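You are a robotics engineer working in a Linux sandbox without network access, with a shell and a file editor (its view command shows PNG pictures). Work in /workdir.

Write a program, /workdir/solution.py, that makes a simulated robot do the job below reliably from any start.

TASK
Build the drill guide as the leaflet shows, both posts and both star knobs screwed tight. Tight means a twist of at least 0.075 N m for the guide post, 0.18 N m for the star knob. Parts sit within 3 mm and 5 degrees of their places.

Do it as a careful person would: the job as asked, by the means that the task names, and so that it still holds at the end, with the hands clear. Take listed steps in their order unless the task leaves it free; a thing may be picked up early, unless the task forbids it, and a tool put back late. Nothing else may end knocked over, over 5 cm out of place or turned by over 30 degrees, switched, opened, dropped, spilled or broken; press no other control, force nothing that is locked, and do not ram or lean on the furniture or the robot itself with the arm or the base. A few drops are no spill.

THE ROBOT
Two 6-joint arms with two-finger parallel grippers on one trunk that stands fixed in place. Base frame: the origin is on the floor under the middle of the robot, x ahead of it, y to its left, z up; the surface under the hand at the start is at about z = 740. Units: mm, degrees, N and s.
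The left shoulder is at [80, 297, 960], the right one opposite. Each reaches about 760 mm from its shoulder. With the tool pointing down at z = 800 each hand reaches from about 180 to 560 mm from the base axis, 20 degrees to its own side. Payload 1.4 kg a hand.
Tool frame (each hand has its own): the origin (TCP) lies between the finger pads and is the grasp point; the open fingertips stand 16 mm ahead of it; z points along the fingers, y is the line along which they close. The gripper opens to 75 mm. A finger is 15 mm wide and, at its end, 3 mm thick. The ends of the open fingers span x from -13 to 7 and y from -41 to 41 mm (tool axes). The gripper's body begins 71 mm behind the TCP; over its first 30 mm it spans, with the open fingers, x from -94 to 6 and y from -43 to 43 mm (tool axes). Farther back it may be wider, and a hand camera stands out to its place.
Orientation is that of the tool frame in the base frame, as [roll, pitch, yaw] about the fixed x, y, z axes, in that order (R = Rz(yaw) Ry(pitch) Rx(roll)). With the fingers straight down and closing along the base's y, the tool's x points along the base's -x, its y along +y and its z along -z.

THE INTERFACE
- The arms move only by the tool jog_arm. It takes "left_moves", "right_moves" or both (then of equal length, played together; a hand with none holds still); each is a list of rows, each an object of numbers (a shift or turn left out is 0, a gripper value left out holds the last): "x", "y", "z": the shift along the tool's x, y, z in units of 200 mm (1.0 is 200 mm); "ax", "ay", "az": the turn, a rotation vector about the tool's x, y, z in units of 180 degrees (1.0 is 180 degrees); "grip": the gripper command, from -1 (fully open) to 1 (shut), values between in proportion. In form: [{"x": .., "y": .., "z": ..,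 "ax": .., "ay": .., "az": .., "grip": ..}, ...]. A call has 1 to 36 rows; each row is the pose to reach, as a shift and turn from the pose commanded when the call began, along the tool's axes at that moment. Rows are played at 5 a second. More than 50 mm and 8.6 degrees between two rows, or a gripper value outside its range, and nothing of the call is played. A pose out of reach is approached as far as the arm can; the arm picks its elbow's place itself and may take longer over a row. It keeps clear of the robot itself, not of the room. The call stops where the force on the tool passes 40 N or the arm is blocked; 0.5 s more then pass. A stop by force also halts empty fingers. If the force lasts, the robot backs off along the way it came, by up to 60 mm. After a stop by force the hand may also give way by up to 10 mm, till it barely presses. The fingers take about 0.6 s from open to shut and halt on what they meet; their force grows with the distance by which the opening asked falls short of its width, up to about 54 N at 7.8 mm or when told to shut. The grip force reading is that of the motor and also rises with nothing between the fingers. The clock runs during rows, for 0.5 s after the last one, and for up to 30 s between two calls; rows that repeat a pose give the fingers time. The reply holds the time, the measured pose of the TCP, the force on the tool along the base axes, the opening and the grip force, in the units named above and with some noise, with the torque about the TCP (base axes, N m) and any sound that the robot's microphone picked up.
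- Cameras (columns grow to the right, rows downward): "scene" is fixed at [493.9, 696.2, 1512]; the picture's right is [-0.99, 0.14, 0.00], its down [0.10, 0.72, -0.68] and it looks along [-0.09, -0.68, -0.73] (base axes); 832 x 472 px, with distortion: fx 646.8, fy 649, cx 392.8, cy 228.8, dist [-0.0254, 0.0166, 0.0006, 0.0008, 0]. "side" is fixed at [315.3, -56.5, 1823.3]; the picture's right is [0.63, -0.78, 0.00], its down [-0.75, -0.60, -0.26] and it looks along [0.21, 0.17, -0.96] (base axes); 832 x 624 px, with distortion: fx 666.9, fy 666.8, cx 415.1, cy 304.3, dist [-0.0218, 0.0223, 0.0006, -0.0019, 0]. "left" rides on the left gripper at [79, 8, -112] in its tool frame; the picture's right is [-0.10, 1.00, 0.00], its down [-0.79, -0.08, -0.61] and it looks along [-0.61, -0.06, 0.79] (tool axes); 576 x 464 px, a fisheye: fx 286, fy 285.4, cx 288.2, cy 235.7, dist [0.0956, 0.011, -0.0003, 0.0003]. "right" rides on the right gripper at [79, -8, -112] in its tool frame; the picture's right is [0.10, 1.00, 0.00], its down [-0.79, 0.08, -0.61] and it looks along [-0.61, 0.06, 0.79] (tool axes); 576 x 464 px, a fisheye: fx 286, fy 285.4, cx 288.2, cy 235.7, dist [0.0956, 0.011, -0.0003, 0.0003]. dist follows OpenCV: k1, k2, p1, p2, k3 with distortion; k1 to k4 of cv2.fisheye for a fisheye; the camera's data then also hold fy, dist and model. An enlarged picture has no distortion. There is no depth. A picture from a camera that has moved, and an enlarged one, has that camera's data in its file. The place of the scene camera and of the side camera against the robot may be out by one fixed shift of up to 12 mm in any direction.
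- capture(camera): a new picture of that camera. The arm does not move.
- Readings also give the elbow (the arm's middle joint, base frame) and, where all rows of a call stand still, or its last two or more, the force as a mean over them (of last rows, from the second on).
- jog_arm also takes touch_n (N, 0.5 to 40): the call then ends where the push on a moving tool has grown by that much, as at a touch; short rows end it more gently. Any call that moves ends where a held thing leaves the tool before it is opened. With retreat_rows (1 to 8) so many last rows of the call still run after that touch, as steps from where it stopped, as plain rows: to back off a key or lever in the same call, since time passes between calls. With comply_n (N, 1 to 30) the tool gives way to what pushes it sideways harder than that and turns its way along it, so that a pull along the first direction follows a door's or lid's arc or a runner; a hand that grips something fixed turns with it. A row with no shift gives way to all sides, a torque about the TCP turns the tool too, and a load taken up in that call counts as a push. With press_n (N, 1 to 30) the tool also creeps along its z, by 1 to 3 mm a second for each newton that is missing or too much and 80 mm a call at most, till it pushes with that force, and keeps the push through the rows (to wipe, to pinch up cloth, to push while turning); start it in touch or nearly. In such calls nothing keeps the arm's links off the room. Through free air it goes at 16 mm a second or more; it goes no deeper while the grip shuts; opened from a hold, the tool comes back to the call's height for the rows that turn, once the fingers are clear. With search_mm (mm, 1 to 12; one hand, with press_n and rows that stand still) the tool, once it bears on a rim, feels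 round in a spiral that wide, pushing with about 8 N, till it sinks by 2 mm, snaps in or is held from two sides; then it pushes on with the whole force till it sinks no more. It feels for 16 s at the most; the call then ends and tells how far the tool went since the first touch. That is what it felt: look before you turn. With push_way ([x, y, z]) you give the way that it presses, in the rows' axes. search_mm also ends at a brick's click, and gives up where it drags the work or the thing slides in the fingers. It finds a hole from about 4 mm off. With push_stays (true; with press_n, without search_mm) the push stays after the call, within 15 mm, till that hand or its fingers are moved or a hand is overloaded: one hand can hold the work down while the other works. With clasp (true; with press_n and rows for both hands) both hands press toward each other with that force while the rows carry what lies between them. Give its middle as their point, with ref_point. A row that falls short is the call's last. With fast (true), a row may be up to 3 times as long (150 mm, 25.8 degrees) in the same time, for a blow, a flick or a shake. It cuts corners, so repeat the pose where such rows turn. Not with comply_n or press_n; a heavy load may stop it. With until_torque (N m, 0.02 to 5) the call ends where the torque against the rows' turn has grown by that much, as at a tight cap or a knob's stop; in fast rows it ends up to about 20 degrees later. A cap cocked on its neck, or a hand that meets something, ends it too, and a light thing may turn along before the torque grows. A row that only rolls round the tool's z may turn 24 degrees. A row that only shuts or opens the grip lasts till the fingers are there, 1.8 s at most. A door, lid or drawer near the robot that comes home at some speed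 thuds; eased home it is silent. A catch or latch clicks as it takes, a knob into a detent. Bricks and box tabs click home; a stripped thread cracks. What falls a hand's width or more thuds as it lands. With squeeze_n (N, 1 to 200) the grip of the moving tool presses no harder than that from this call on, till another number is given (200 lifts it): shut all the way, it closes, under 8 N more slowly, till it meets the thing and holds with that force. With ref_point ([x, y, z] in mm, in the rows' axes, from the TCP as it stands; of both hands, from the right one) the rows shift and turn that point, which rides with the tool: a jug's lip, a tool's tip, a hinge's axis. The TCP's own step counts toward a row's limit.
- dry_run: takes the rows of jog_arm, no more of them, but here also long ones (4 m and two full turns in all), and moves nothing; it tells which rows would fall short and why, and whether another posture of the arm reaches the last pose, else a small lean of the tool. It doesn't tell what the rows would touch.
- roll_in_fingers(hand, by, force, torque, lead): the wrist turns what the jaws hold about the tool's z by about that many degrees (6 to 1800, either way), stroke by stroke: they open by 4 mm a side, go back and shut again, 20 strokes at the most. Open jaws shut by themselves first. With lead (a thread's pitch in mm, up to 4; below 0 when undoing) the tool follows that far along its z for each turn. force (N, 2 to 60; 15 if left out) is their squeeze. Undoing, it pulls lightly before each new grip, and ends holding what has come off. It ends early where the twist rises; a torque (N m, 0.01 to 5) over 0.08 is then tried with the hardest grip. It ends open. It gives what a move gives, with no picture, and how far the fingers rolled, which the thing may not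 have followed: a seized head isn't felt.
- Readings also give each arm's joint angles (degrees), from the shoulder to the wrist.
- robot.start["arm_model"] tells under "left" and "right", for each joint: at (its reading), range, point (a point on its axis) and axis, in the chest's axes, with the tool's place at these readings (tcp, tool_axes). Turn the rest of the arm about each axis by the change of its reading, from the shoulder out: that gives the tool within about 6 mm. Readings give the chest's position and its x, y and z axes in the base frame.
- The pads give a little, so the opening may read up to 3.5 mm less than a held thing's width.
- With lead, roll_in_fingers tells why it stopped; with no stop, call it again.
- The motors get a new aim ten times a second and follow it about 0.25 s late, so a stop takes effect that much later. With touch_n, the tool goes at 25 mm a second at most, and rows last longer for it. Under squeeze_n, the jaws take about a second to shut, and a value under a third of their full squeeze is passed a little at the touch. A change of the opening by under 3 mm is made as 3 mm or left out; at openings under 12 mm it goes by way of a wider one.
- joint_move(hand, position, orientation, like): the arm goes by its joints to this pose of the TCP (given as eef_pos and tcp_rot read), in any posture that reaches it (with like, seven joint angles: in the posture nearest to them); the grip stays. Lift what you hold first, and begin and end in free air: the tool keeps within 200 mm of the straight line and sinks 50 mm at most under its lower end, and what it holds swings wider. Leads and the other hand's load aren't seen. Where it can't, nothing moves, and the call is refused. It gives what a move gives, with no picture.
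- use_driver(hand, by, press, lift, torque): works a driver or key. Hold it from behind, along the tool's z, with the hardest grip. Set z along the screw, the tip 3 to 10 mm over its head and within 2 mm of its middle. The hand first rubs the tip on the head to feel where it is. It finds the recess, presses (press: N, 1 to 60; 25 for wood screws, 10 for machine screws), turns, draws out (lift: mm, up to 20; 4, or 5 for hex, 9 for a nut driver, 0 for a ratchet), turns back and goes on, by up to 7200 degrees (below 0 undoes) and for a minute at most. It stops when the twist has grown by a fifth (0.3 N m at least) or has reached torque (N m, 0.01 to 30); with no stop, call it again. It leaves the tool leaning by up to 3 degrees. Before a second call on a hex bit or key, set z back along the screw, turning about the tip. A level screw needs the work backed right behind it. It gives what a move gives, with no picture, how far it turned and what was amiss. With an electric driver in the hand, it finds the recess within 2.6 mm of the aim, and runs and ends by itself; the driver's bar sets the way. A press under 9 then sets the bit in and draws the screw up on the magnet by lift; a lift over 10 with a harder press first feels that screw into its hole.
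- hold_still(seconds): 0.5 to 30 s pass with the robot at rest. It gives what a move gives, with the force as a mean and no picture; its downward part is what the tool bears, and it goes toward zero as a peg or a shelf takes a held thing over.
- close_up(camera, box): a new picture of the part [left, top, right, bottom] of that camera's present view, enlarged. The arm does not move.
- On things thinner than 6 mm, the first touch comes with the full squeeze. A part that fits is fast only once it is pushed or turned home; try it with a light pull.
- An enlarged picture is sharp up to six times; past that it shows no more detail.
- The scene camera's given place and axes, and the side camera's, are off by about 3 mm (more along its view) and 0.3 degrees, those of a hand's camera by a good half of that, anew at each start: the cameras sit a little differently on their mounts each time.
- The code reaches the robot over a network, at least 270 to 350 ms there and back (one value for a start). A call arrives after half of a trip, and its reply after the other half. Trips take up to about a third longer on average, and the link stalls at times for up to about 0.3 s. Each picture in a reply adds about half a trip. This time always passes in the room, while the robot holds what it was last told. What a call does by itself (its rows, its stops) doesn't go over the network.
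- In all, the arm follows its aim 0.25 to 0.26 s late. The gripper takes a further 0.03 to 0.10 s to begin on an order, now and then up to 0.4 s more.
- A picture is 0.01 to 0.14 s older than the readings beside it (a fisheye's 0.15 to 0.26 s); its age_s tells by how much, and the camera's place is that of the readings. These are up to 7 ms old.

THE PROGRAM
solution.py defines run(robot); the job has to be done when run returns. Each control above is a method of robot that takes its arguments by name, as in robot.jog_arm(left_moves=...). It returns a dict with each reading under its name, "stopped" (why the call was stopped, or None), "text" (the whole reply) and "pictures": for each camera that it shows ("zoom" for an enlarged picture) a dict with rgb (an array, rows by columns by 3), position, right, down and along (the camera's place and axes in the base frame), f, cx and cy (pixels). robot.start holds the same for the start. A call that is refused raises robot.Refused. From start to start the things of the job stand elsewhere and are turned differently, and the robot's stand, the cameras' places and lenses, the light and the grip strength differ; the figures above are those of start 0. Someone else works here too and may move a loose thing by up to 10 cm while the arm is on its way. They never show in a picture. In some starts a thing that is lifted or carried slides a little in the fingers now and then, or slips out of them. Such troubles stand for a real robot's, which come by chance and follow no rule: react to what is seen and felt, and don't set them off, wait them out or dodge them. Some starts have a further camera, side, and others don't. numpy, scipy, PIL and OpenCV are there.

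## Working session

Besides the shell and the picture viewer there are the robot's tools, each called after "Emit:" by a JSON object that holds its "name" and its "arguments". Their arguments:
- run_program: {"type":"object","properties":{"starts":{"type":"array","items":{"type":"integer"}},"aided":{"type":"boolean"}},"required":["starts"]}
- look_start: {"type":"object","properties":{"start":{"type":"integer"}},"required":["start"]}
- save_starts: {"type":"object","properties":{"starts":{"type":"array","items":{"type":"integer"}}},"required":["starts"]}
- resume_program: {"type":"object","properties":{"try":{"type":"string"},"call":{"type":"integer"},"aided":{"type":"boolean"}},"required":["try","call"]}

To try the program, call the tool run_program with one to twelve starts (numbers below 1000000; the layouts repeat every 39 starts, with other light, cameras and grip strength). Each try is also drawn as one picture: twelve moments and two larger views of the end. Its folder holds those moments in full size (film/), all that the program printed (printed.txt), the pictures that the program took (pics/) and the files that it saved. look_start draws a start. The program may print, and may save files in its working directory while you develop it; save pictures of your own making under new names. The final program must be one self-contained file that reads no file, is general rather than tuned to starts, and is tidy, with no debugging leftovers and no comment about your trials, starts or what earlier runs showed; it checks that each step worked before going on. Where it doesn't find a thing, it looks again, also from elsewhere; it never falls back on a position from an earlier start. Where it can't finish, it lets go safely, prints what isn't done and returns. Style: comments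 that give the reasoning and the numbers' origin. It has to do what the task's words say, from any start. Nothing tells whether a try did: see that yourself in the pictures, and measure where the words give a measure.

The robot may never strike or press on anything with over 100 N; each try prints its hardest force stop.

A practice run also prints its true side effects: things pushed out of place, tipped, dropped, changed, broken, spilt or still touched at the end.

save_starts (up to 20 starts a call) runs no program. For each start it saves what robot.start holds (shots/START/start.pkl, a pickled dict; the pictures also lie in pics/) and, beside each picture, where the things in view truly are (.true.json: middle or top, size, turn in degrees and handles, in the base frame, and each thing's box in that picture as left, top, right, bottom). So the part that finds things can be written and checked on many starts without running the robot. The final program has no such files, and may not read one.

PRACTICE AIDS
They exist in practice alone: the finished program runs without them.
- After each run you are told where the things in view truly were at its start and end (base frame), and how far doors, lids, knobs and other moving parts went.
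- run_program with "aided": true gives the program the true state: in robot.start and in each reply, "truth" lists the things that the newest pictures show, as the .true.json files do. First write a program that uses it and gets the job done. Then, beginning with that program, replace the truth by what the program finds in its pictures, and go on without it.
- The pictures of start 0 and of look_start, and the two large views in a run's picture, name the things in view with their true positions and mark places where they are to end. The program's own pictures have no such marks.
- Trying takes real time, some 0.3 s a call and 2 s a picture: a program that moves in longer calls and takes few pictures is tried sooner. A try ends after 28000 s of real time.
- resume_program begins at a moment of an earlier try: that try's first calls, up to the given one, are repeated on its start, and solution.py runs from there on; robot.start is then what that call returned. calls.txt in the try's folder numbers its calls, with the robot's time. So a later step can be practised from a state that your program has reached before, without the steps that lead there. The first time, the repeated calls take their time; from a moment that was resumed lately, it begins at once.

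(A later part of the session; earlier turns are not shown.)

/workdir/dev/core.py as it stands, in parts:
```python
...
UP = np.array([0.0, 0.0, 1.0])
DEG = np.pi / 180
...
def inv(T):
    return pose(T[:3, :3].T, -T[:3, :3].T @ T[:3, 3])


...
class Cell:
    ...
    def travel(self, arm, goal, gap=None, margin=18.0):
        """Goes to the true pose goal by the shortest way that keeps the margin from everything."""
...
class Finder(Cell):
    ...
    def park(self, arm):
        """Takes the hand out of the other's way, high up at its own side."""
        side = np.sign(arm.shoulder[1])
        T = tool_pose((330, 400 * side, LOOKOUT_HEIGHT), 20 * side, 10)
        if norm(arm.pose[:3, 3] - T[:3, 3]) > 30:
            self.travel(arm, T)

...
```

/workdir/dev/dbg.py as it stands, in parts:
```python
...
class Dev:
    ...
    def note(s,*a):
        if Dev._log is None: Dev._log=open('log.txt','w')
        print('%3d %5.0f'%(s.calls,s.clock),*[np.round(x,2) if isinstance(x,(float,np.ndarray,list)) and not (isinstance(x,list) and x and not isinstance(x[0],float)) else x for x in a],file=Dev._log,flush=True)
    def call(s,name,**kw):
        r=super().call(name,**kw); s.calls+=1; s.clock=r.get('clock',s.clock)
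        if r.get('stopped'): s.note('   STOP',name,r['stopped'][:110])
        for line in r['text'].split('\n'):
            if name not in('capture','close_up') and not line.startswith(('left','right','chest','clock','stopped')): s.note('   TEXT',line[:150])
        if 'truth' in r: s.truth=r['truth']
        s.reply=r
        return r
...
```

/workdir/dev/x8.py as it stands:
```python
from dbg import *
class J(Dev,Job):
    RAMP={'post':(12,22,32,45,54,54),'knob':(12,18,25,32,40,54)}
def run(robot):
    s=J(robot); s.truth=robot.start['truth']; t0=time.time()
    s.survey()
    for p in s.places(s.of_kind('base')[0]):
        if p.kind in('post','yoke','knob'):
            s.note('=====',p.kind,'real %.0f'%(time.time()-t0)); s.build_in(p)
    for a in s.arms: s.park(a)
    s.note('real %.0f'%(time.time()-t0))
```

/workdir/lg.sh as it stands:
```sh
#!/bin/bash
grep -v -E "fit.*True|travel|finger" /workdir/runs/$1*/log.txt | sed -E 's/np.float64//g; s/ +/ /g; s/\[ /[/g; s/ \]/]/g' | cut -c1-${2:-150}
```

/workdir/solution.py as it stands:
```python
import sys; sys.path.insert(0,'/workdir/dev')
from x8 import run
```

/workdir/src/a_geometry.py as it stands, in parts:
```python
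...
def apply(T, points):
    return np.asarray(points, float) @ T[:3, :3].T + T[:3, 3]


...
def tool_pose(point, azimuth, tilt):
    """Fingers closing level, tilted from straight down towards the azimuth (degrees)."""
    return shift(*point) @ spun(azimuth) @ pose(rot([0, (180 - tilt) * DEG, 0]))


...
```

View /workdir/pics/m.png

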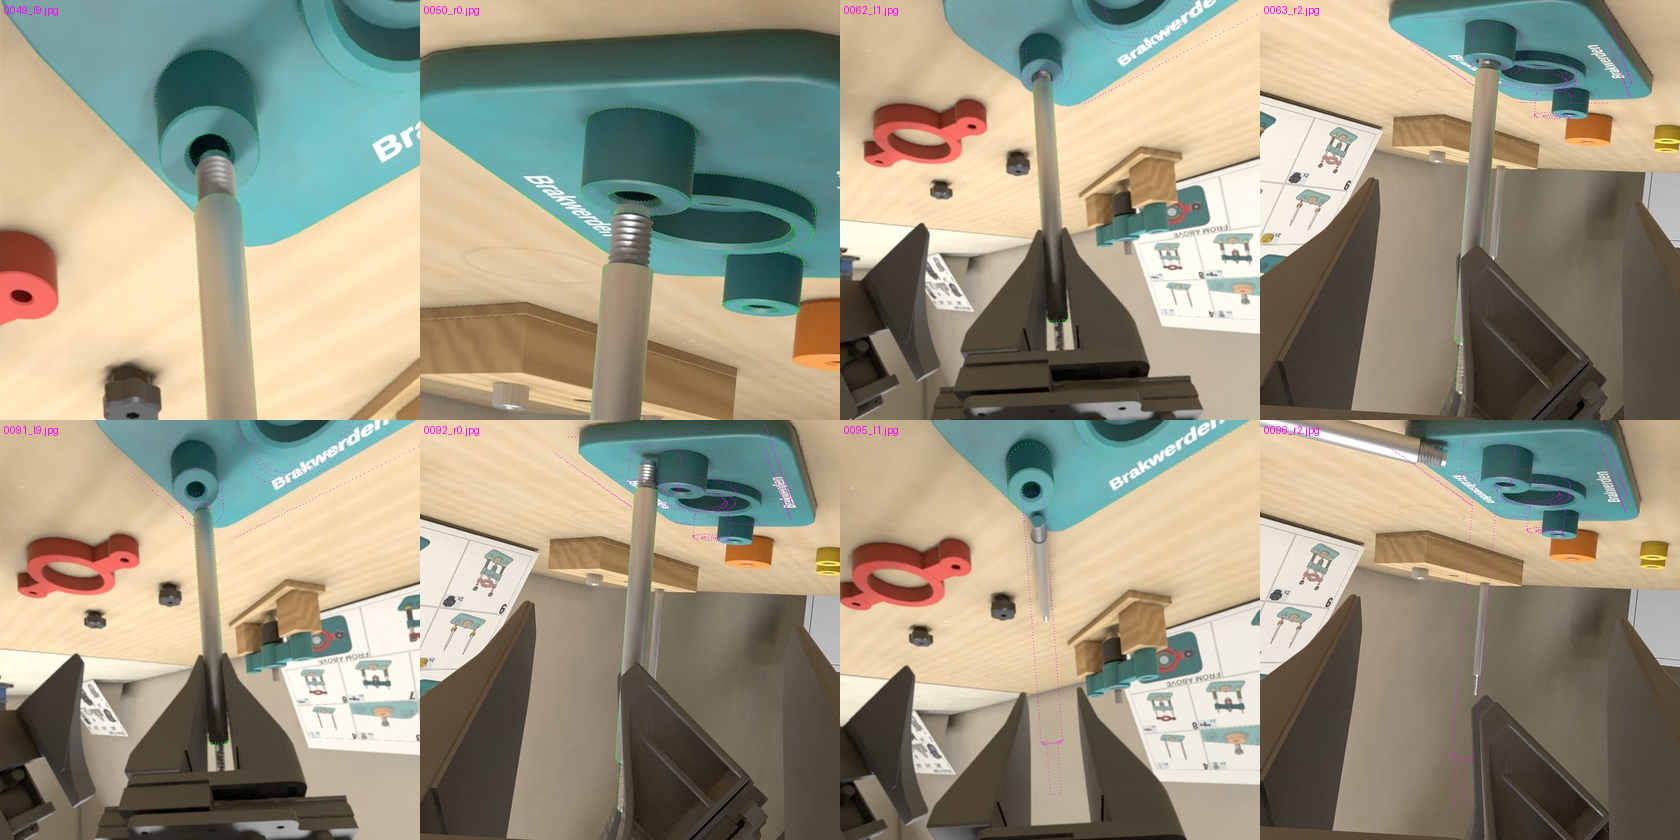

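```bash
cd /workdir; cat > dev/x6.py <<'E'
from dbg import *
class J(Dev,Job): pass
def run(robot):
    s=J(robot); L,R=s.arms; s.park(R)
    def raw(d,n=1,rest=0,**kw):
        rows=[dict(zip('xyz',(L.read[:3,:3].T@np.array(d,float)*min(k+1,n)/n/200).tolist())) for k in range(n+rest)]
        b=L.read; s.call('jog_arm',left_moves=rows,**kw)
        foot=apply(inv(b),b[:3,3]-130*UP)
        return np.r_[apply(L.read,foot)-apply(b,foot)-d]
    def show(tag,v): v=np.array(v); s.note(tag,'mean',v.mean(0),'sd',v.std(0),'first',v[:3].ravel())
    for tilt in (44,20):
        s.travel(L,tool_pose((467,-58,930),-42,tilt)); s.note('--- tilt',tilt,L.q/DEG)
        show('zero',[raw((0,0,0)) for _ in range(5)])
        show('zero3',[raw((0,0,0),1,3) for _ in range(4)])
        for n,rest in((1,0),(4,0),(2,3)):
            v=[(raw((0,0,6),n,rest),raw((0,0,-6),n,rest)) for _ in range(5)]
            show('up %d %d'%(n,rest),[a for a,b in v]); show('down',[b for a,b in v])
        show('downs',[raw((0,0,-3),2) for _ in range(5)])
        show('downs1',[raw((0,0,-1),1) for _ in range(5)])
        raw((0,0,20),2)
        for rows in(2,5):
            v=[]
            for _ in range(4):
                v.append(raw((0,0,0),1,rows-1,press_n=6,push_way=(-L.read[2,:3]).tolist())); raw((0,0,-v[-1][2]+3),2); raw((0,0,-3),2)
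            show('press %d'%rows,v)
E
sed -i 's/^from x[0-9]* import run/from x6 import run/' solution.py
```

```text
(no output)
```

Emit:
{"name": "run_program", "arguments": {"starts": [0], "aided": true}}

```text
start 0: the program crashed; ended at 108 s after 76 calls; force stops 0; side effects: none; picture: runs/024_start0/film.png
truly, at the start (base frame, mm): drill guide base middle [474.0, 3.0, 753.0], turned -98.0 degrees; centre insert middle [495.0, 184.0, 752.0], turned -59.0 degrees; drill bush middle [682.0, 202.0, 770.0], turned -81.0 degrees; spring seat middle [429.0, 233.0, 747.0], turned -120.0 degrees; return spring middle [371.0, 208.0, 767.0], turned -65.0 degrees; spring seat middle [440.0, 293.0, 747.0], turned -62.0 degrees; return spring middle [362.0, 322.0, 767.0], turned -71.0 degrees; chuck carriage middle [700.0, -139.0, 806.0], turned -65.0 degrees; top yoke middle [442.0, -204.0, 748.0], turned -111.0 degrees; guide post middle [664.0, 325.0, 836.0], turned 9.0 degrees; star knob middle [541.0, -185.0, 750.0], turned 31.0 degrees; guide post middle [673.0, 261.0, 836.0], turned 9.0 degrees; star knob middle [506.0, -314.0, 750.0], turned 0.0 degrees; post rack middle [673.0, 261.0, 757.0], turned -81.0 degrees
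truly, at the end (base frame, mm): drill guide base middle [474.0, 3.0, 753.0], turned -98.0 degrees; centre insert middle [495.0, 184.0, 752.0], turned -59.0 degrees; drill bush middle [682.0, 202.0, 770.0], turned -81.0 degrees; spring seat middle [429.0, 233.0, 747.0], turned -120.0 degrees; return spring middle [371.0, 208.0, 767.0], turned -65.0 degrees; spring seat middle [440.0, 293.0, 747.0], turned -62.0 degrees; return spring middle [362.0, 322.0, 767.0], turned -71.0 degrees; chuck carriage middle [700.0, -139.0, 806.0], turned -65.0 degrees; top yoke middle [442.0, -204.0, 748.0], turned -111.0 degrees; guide post middle [664.0, 325.0, 836.0], turned 9.0 degrees; star knob middle [541.0, -185.0, 750.0], turned 31.0 degrees; guide post middle [673.0, 261.0, 836.0], turned 9.0 degrees; star knob middle [506.0, -314.0, 750.0], turned 0.0 degrees; carriage rest middle [700.0, -139.0, 776.0], turned -65.0 degrees; post rack middle [673.0, 261.0, 757.0], turned -81.0 degrees; drill guide leaflet middle [884.0, 17.0, 873.0], turned -90.0 degrees
Traceback (most recent call last):
  File "/workdir/dev/x6.py", line 12, in run
    s.travel(L,tool_pose((467,-58,930),-42,tilt)); s.note('--- tilt',tilt,L.q/DEG)
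    ~~~~~~~~^^^^^^^^^^^^^^^^^^^^^^^^^^^^^^^^^^^^^
  File "/workdir/dev/core.py", line 1091, in travel
    raise Failed("out of the %s hand's reach" % arm.side)
core.Failed: out of the left hand's reach
```

```bash
cd /workdir; ./lg.sh 024 170
```

```text
 2 7 --- tilt 44 [41.1 31.9 83.7 20.5 89.5 -0.3]
 7 12 zero mean [0.17 -0.09 0.14] sd [0.26 0.11 0.15] first [0.67 -0.25 0.4 0. 0. 0. 0. 0. 0.]
 11 18 zero3 mean [0.03 0. 0.] sd [0.04 0. 0.] first [0. 0. 0. 0. 0. 0. 0. 0. 0.]
 21 29 up 1 0 mean [0.42 -0.65 -1.96] sd [0.51 0.89 0.78] first [-0.17 -0.05 -2.4 0.3 -0.4 -2.4 0. 0.3 -2.8]
 21 29 down mean [-0.58 0.51 2.18] sd [0.3 0.72 0.99] first [-1. 0.5 2. -0.5 -0.6 4. -0.37 1.15 1.2]
 31 45 up 4 0 mean [0.66 -0.32 -1.52] sd [0.54 0.65 0.76] first [0.67 -0.15 -1.1 1.44 -1. -0.3 -0.1 -0.1 -2.2]
 31 45 down mean [-0.67 0.41 1.22] sd [0.42 0.26 0.71] first [-1.04 0.6 0.2 -0.64 0.8 1. -0.9 0.2 2.2]
 41 63 up 2 3 mean [0.64 -0.29 -1.72] sd [0.57 0.57 1.2] first [0.1 0.2 -1.3 0.8 0.3 -2.3 0.1 0. -3.1]
 41 63 down mean [-0.7 0.11 1.66] sd [0.86 0.4 1.41] first [-0.3 0.2 2.7 -0.9 -0.4 2.5 -0.4 0.1 2.4]
 46 69 downs mean [-0. 0.22 0.36] sd [0.71 0.71 0.62] first [-0.2 0.4 1.1 -0.6 0.5 0.5 1.09 0.68 -0.7]
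 51 74 downs1 mean [0.02 0.2 -0.3] sd [0.42 0.73 0.33] first [-0.1 0. -0.6 -0.7 -0.7 -0.6 0.59 1.18 0.3]
 64 90 press 2 mean [0.37 -0.58 -3.87] sd [0.46 0.56 0.82] first [-0.02 0.07 -3.2 1.11 -0.95 -3. -0.03 -0.15 -5.]
 76 107 press 5 mean [0.44 -0.56 -13.92] sd [0.42 0.43 0.42] first [1.11 -1.25 -13.4 0.47 -0.35 -14.1 0.17 -0.55 -13.7]
```

```bash
cd /workdir && wc -l src/*.py && cat build.sh && cat src/a_geometry.py
```

```text
  402 src/a_geometry.py
  526 src/b_vision.py
  277 src/c_motion.py
  205 src/d_finding.py
  349 src/e_hands.py
   57 src/f_job.py
 1816 total
#!/bin/bash
cd /workdir; cat src/*.py > dev/core.py; python3 -c "import sys; sys.path.insert(0,'dev'); import core"
import contextlib
import functools
import itertools

import cv2
import numpy as np
from scipy.sparse.csgraph import dijkstra
from scipy.spatial import ConvexHull
from scipy.spatial.transform import Rotation

cv2.setNumThreads(1)

TABLE = 740.0       # height of the table top, from the task
UP = np.array([0.0, 0.0, 1.0])
DEG = np.pi / 180


# ---------------------------------------------------------------------------------------------
# Rigid poses: 4 x 4 matrices, in mm
# ---------------------------------------------------------------------------------------------

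def pose(R=None, p=(0, 0, 0)):
    T = np.eye(4)
    if R is not None:
        T[:3, :3] = R
    T[:3, 3] = p
    return T


def shift(x=0.0, y=0.0, z=0.0):
    return pose(None, (x, y, z))


def inv(T):
    return pose(T[:3, :3].T, -T[:3, :3].T @ T[:3, 3])


def apply(T, points):
    return np.asarray(points, float) @ T[:3, :3].T + T[:3, 3]


def rot(vector):
    return cv2.Rodrigues(np.array(vector, float))[0]


def rotvec(R):
    return Rotation.from_matrix(R[:3, :3]).as_rotvec()


def spun(degrees):
    return pose(rot(UP * degrees * DEG))


def step(six):
    """The pose made of a shift and a rotation vector."""
    return pose(rot(six[3:]), six[:3])


def difference(A, B):
    """Shift and rotation vector, in world axes, that take pose A to pose B."""
    return np.r_[B[:3, 3] - A[:3, 3], rotvec(B[:3, :3] @ A[:3, :3].T)]


def moved(T, six):
    """The inverse of difference()."""
    return pose(rot(six[3:]) @ T[:3, :3], T[:3, 3] + six[:3])


def adjoint(T):
    """Carries a small motion (shift, turn) from the frame T to the frame that T is given in."""
    A = np.zeros((6, 6))
    A[:3, :3] = A[3:, 3:] = T[:3, :3]
    A[:3, 3:] = np.cross(T[:3, 3], T[:3, :3].T).T
    return A


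def norm(v):
    return np.linalg.norm(v, axis=-1)


def unit(v):
    return v / (norm(v)[..., None] + 1e-12)


def cross(a, b):
    return np.array([a[1] * b[2] - a[2] * b[1], a[2] * b[0] - a[0] * b[2], a[0] * b[1] - a[1] * b[0]])


def angle_about(axis, a, b):
    """The turn about the axis, in radians, from direction a to direction b."""
    return np.arctan2(axis @ cross(a, b), a @ b - (a @ axis) * (b @ axis))


def heading(v):
    return np.arctan2(v[1], v[0]) / DEG


def lean(T):
    """Degrees between the frame's z and the vertical."""
    return np.arccos(np.clip(T[2, 2], -1, 1)) / DEG


def upright(T):
    """The same frame, stood straight about its origin."""
    axis = cross(T[:3, 2], UP)
    return pose(rot(unit(axis) * lean(T) * DEG) @ T[:3, :3], T[:3, 3])


def tool_pose(point, azimuth, tilt):
    """Fingers closing level, tilted from straight down towards the azimuth (degrees)."""
    return shift(*point) @ spun(azimuth) @ pose(rot([0, (180 - tilt) * DEG, 0]))


# ---------------------------------------------------------------------------------------------
# Shapes: edges to match in pictures, and solids that hide things or stand in the way
# ---------------------------------------------------------------------------------------------

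class Shape:
    """Made of upright tubes and convex hulls. Each edge has a trust: the rims that touch the
    table merge with their own shadow and show 1 to 2 mm too wide, so they count little."""

    def __init__(self, colour=None, period=0):
        self.colour = colour
        self.period = period    # degrees after which it looks the same again; 0 for round things
        self.finest = np.inf    # pixels per mm beyond which its texture spoils its outline
        self.curves, self.walls, self.tubes, self.hulls = [], [], [], []
        self.skin = np.zeros((0, 3))

    def curve(self, points, trust=1.0):
        points = np.array(points, float)
        run = np.r_[0, np.cumsum(norm(np.diff(points, axis=0)))]
        self.curves.append((points, run, trust))
        return self

    def circle(self, r, z, x=0.0, trust=1.0):
        a = np.linspace(0, 2 * np.pi, 73)
        return self.curve(np.c_[x + r * np.cos(a), r * np.sin(a), z + 0 * a], trust)

    def tube(self, r, z0, z1, x=0.0, bore=0.0, outline=True):
        self.tubes.append((x, r, bore, z0, z1))
        if outline:
            self.walls.append((x, r, z0, z1))
        a = np.linspace(0, 2 * np.pi, max(8, int(r)), endpoint=False)
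        for z in np.linspace(z0, z1, 2 + int((z1 - z0) / 7)):
            self.skin = np.r_[self.skin, np.c_[x + r * np.cos(a), r * np.sin(a), z + 0 * a]]
        return self

    def hull(self, corners, spacing=7.0):
        corners = np.array(corners, float)
        hull = ConvexHull(corners)
        self.hulls.append(np.unique(hull.equations.round(6), axis=0))
        points = [corners]
        for a, b, c in corners[hull.simplices]:
            n = 1 + int(max(norm(b - a), norm(c - a), norm(c - b)) / spacing)
            points.append([a + (b - a) * i / n + (c - a) * j / n
                           for i in range(n + 1) for j in range(n + 1 - i)])
        points = np.vstack(points)
        first = np.unique(np.round(points / spacing), axis=0, return_index=True)[1]
        self.skin = np.r_[self.skin, corners, points[first]]
        return self

    def box(self, xs, ys, zs, spacing=7.0):
        return self.hull([(x, y, z) for x in xs for y in ys for z in zs], spacing)

    def coloured(self):
        """The part of the skin that has the shape's colour."""
        return self.skin

    def bounds(self):
        """The middle of the box round the shape, its half sizes, and half its diagonal."""
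        low, high = self.skin.min(0), self.skin.max(0)
        return (low + high) / 2, (high - low) / 2, norm(high - low) / 2

    def edges(self, eye, spacing):
        """Points on the edges that an eye sees, with the edge's direction and trust at each."""
        curves = list(self.curves)
        for x, r, z0, z1 in self.walls:
            far = np.hypot(eye[0] - x, eye[1])
            if far > 1.05 * r:
                for a in np.arctan2(eye[1], eye[0] - x) + np.array([-1, 1]) * np.arccos(r / far):
                    ends = np.array([(x + r * np.cos(a), r * np.sin(a), z) for z in (z0, z1)])
                    curves.append((ends, np.array([0, z1 - z0]), 1.0))
        found = []
        for points, run, trust in curves:
            n = max(2, int(run[-1] / spacing))
            at = (np.arange(n) + 0.5) * run[-1] / n
            i = np.searchsorted(run, at) - 1
            way = unit(points[i + 1] - points[i])
            found.append(np.c_[points[i] + way * (at - run[i])[:, None], way, np.full(n, trust)])
        found = np.vstack(found)
        found = found[~self.hides(found[:, :3], eye, -0.15)]
        return found[:, :3], found[:, 3:6], found[:, 6]

    def hides(self, points, eye, grow):
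        """Which points the solids, grown by that much, hide from the eye."""
        far = norm(eye - points)
        way = unit(eye - points) + 1e-9
        flat = way[:, 0] ** 2 + way[:, 1] ** 2
        hidden = np.zeros(len(points), bool)

        def through_disc(x, r):
            mid = ((x - points[:, 0]) * way[:, 0] - points[:, 1] * way[:, 1]) / flat
            outside = ((points[:, 0] - x) ** 2 + points[:, 1] ** 2 - r * r) / flat
            half = np.sqrt(np.maximum(mid * mid - outside, 0))
            return mid - half, mid + half

        for x, r, bore, z0, z1 in self.tubes:
            low, high = ((z - points[:, 2]) / way[:, 2] for z in (z0 - grow, z1 + grow))
            a, b = through_disc(x, r + grow)
            a = np.maximum(np.maximum(np.minimum(low, high), a), 0)
            b = np.minimum(np.minimum(np.maximum(low, high), b), far)
            length = b - a
            if bore > max(grow, 0):
                c, d = through_disc(x, bore - grow)
                length -= np.maximum(np.minimum(b, d) - np.maximum(a, c), 0)
            hidden |= length > 0.05
        for planes in self.hulls:
            rate = way @ planes[:, :3].T + 1e-12
            at = (grow - points @ planes[:, :3].T - planes[:, 3]) / rate
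            enter = np.where(rate < 0, at, 0).max(1).clip(0)
            hidden |= np.minimum(np.where(rate > 0, at, np.inf).min(1), far) - enter > 0.05
        return hidden

    def distance(self, points):
        """The least distance of the points from the solids; below zero inside."""
        least = np.inf
        for x, r, bore, z0, z1 in self.tubes:
            out = np.hypot(points[:, 0] - x, points[:, 1])
            out = np.maximum(out - r, bore - out if bore else -r)
            up = np.maximum(points[:, 2] - z1, z0 - points[:, 2])
            both = np.where((out > 0) & (up > 0), np.hypot(out, up), np.maximum(out, up))
            least = min(least, both.min())
        for planes in self.hulls:
            least = min(least, (points @ planes[:, :3].T + planes[:, 3]).max(1).min())
        return least


def clearance(solids, others, enough):
    """The least distance between two lists of (shape, pose), up to enough."""
    least = enough
    for b, B in others:
        middle, half, radius = b.bounds
        back = inv(B)
        for a, A in solids:
            T = back @ A
            if norm(apply(T, a.bounds[0]) - middle) < a.bounds[2] + radius + least:
                points = apply(T, a.skin)
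                points = points[(np.abs(points - middle) < half + max(least, 1)).all(1)]
                if len(points):
                    least = min(least, b.distance(points))
    return least


# The parts' measures below were taken from enlarged pictures. Each origin is the middle of the
# part's underside, and x runs along the line of the two posts.
POST_X = 60.0       # from the middle of the base to each post
BOSS_TOP = 26.0
POCKET_FLOOR = 5.0
POST_LENGTH = 181.0
POST_FOOT = 14.0    # the threaded end that goes into the boss
POST_SHOULDER = 153.2


def base_shape():
    s = Shape("teal", 180)
    for z, trust in ((9.6, 1.0), (0.0, 0.05)):
        for k in (-1, 1):
            s.curve([(85 * k, -37, z), (85 * k, 37, z)], trust)
            s.curve([(-67, 54.9 * k, z), (67, 54.9 * k, z)], trust)
    s.hull([(x * i, y * j, z) for x, y in ((84.8, 38), (79, 49), (68, 54.7))
            for i in (-1, 1) for j in (-1, 1) for z in (0, 9.5)], 12)
    for x in (-POST_X, POST_X):
        s.tube(12.95, 10, BOSS_TOP, x, bore=6.5).circle(12.95, BOSS_TOP - 0.2, x)
        s.circle(12.95, 10, x, 0.2).circle(6.5, BOSS_TOP, x).circle(5.3, BOSS_TOP - 1.2, x)
    s.tube(28.85, 10, 16, bore=23.9).circle(28.85, 15.8).circle(28.85, 10, 0, 0.2)
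    return s.circle(23.9, 16).circle(22.45, 14.6)


def ring_shape(colour, r, height, mouth, bore):
    s = Shape(colour).tube(r, 0, height, bore=mouth)
    s.circle(r - 0.15, height - 0.15).circle(r - 0.15, 0.15, trust=0.05)
    return s.circle(mouth, height).circle(bore, height - mouth + bore)


def bush_shape():
    s = Shape("steel").tube(9.4, 20, 32).tube(6, 0, 20)
    return s.circle(9.2, 31.8).circle(9.4, 20, trust=0.3).circle(3.4, 32).circle(5.7, 0.3)


def post_shape():
    s = Shape("steel").tube(6, POST_FOOT, POST_SHOULDER - 1).tube(4.9, 0.5, POST_FOOT)
    s.tube(2.95, POST_SHOULDER, POST_LENGTH - 0.5).circle(2.7, POST_LENGTH - 0.3)
    s.circle(6, POST_SHOULDER - 1).circle(5, POST_SHOULDER)
    return s.circle(6, POST_FOOT).circle(4.6, 0.3)


def spring_shape():
    s = Shape("steel").tube(9.5, 0, 55, bore=7.5)
    s.finest = 1.3      # the coils blur into a grey tube
    return s.circle(9.5, 54.5).circle(7.5, 54.5, trust=0.3).circle(9.5, 0.5, trust=0.05)


def carriage_shape():
    s = Shape("teal", 180).box((-50, 50), (-8.7, 8.7), (56.8, 80.7))
    s.tube(17.85, 52.5, 84.7).circle(17.85, 84.7).circle(17.85, 52.5)
    for k in (-1, 1):
        x = k * POST_X
        s.tube(13.35, 49, 85.2, x, bore=6.45)
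        s.circle(13.35, 85.2, x).circle(6.45, 85.2, x).circle(13.35, 49, x, 0.05)
        for y in (-8.7, 8.7):
            for z in (56.8, 80.7):
                s.curve([(19 * k, y, z), (46 * k, y, z)])
    s.coloured = s.skin
    s.tube(14.6, 16, 52.5).tube(6, 0, 16, outline=False)
    s.tube(11, 84.7, 87, outline=False).circle(11, 87)
    # The hexagonal drive shank: 10 mm across its flats, with two corners on the x axis.
    a = np.arange(7) * 60 * DEG
    top = np.c_[5.75 * np.cos(a), 5.75 * np.sin(a), 104 + 0 * a]
    for corner in top[:6]:
        s.curve([corner, corner - 17 * UP], 0.3)
    return s.curve(top, 0.3).hull(np.r_[top[:6], top[:6] - 17 * UP])


def yoke_shape():
    s = Shape("red", 180).tube(35.85, 0, 16, bore=25.9)
    s.circle(35.85, 15.8).circle(25.9, 15.8)
    s.circle(35.85, 0.2, trust=0.05).circle(25.9, 0.2, trust=0.05)
    for k in (-1, 1):
        x = k * POST_X
        s.tube(12.45, 0, 16, x, bore=3.45).box((32 * k, 52 * k), (-9.3, 9.3), (0, 15.4))
        s.circle(12.45, 15.8, x).circle(3.45, 15.8, x).circle(12.45, 0.2, x, 0.05)
        for y in (-9.3, 9.3):
            s.curve([(36 * k, y, 15.4), (50 * k, y, 15.4)])
            s.curve([(36 * k, y, 0.2), (50 * k, y, 0.2)], 0.05)
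    return s


def knob_shape():
    s = Shape("black", 60).tube(8.5, 0, 9).circle(8.5, 0.2, trust=0.05).circle(3.2, 20)
    a = np.arange(0, 361, 5) * DEG
    r = 13.4 + 1.33 * np.cos(6 * a)
    for z, scale in ((9.0, 1.0), (18.5, 1.0), (20.0, 0.89)):
        s.curve(np.c_[scale * r * np.cos(a), scale * r * np.sin(a), z + 0 * a])
    s.tube(11.9, 9, 19.8, outline=False)
    return s.hull([(13.4 * np.cos(b), 13.4 * np.sin(b), z) for b in a[:-1:12] for z in (9, 18.5)])


def rack_shape():
    """The wooden block with the posts and the bush in it."""
    s = Shape("wood", 360).box((-95, 95), (-40, 40), (0, 34), 12)
    for z, trust in ((34, 1.0), (0, 0.05)):
        s.curve([(-95, -40, z), (95, -40, z), (95, 40, z), (-95, 40, z), (-95, -40, z)], trust)
    return s


def rest_shape():
    """The wooden stand under the carriage; only in the way, never looked for."""
    s = Shape().box((-80, 80), (-32, 32), (0, 8), 12)
    return s.box((-76, -44), (-21, 21), (8, 62), 12).box((44, 76), (-21, 21), (8, 62), 12)


def finger_shape(side):
    """One finger, in the tool frame, with its pad at y = 0."""
    def mirrored(points):
        return np.array(points, float) * [1, side, 1]

    s = Shape()
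    s.hull(mirrored([(6, 0, 16), (6, 2.6, 16), (-6.6, 0, 15), (-6.6, 2.6, 15),
                     (6, 1, -11.5), (6, 7.7, -11.5), (-29, 0.6, -11.5), (-29, 7.7, -11.5)]), 3.5)
    s.hull(mirrored([(6, 1, -11.5), (6, 7.7, -11.5), (-29, 0.6, -11.5), (-29, 7.7, -11.5),
                     (-62, 2, -47), (-62, 22, -47), (6, 2, -47), (6, 22, -47)]))
    s.hull(mirrored([(-62, 2, -47), (-62, 22, -47), (6, 2, -47), (6, 22, -47)]
                    + [(x, y, z) for x in (6, -102) for y in (3, 28) for z in (-60, -76)]))
    # Its outline against the table, as the hand's own camera sees it.
    for ends in ([(3.2, 0, 15.6), (-5.5, -0.1, 14.7)], [(-9.4, 0, 11.4), (-29.3, 0.6, -12.1)],
                 [(6, 3, 14.1), (5.9, 7.15, -8.8)], [(5.9, 8.65, -14), (6.1, 17.55, -35.8)],
                 [(5.3, 0.95, 16), (5.7, 1.7, 16.1)]):
        s.curve(mirrored(ends))
    return s


def gripper_shape():
    """The gripper's body and motor."""
    s = Shape().box((-100, 9), (-46, 46), (-100, -71)).tube(30, -200, -100, -44)
    s.box((-100, 6), (-30, 30), (-71, -59))     # the fingers' racks
    return s.box((-98, -70), (-20, 20), (-122, -100))


SHAPES = {
    "base": base_shape(), "insert": ring_shape("orange", 22, 24, 7.8, 6.4), "bush": bush_shape(),
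    "post": post_shape(), "seat": ring_shape("yellow", 13, 14, 7.7, 6.7), "spring": spring_shape(),
    "carriage": carriage_shape(), "yoke": yoke_shape(), "knob": knob_shape(),
    "rack": rack_shape(), "rest": rest_shape(), "gripper": gripper_shape(),
    "finger+": finger_shape(1), "finger-": finger_shape(-1),
    "camera": Shape().box((-14, 75), (-14, 14), (-138, -124)).box((72, 104), (-22, 22), (-148, -113)),
    # The wrist's two motors, in the frame of the last joint's housing.
    "wrist": Shape().box((-148, -70), (-32, 32), (-230, -148), 10)
                    .box((-110, -10), (-42, 42), (-285, -200), 10),
    "forearm": Shape().tube(45, -30, 270),
}
```

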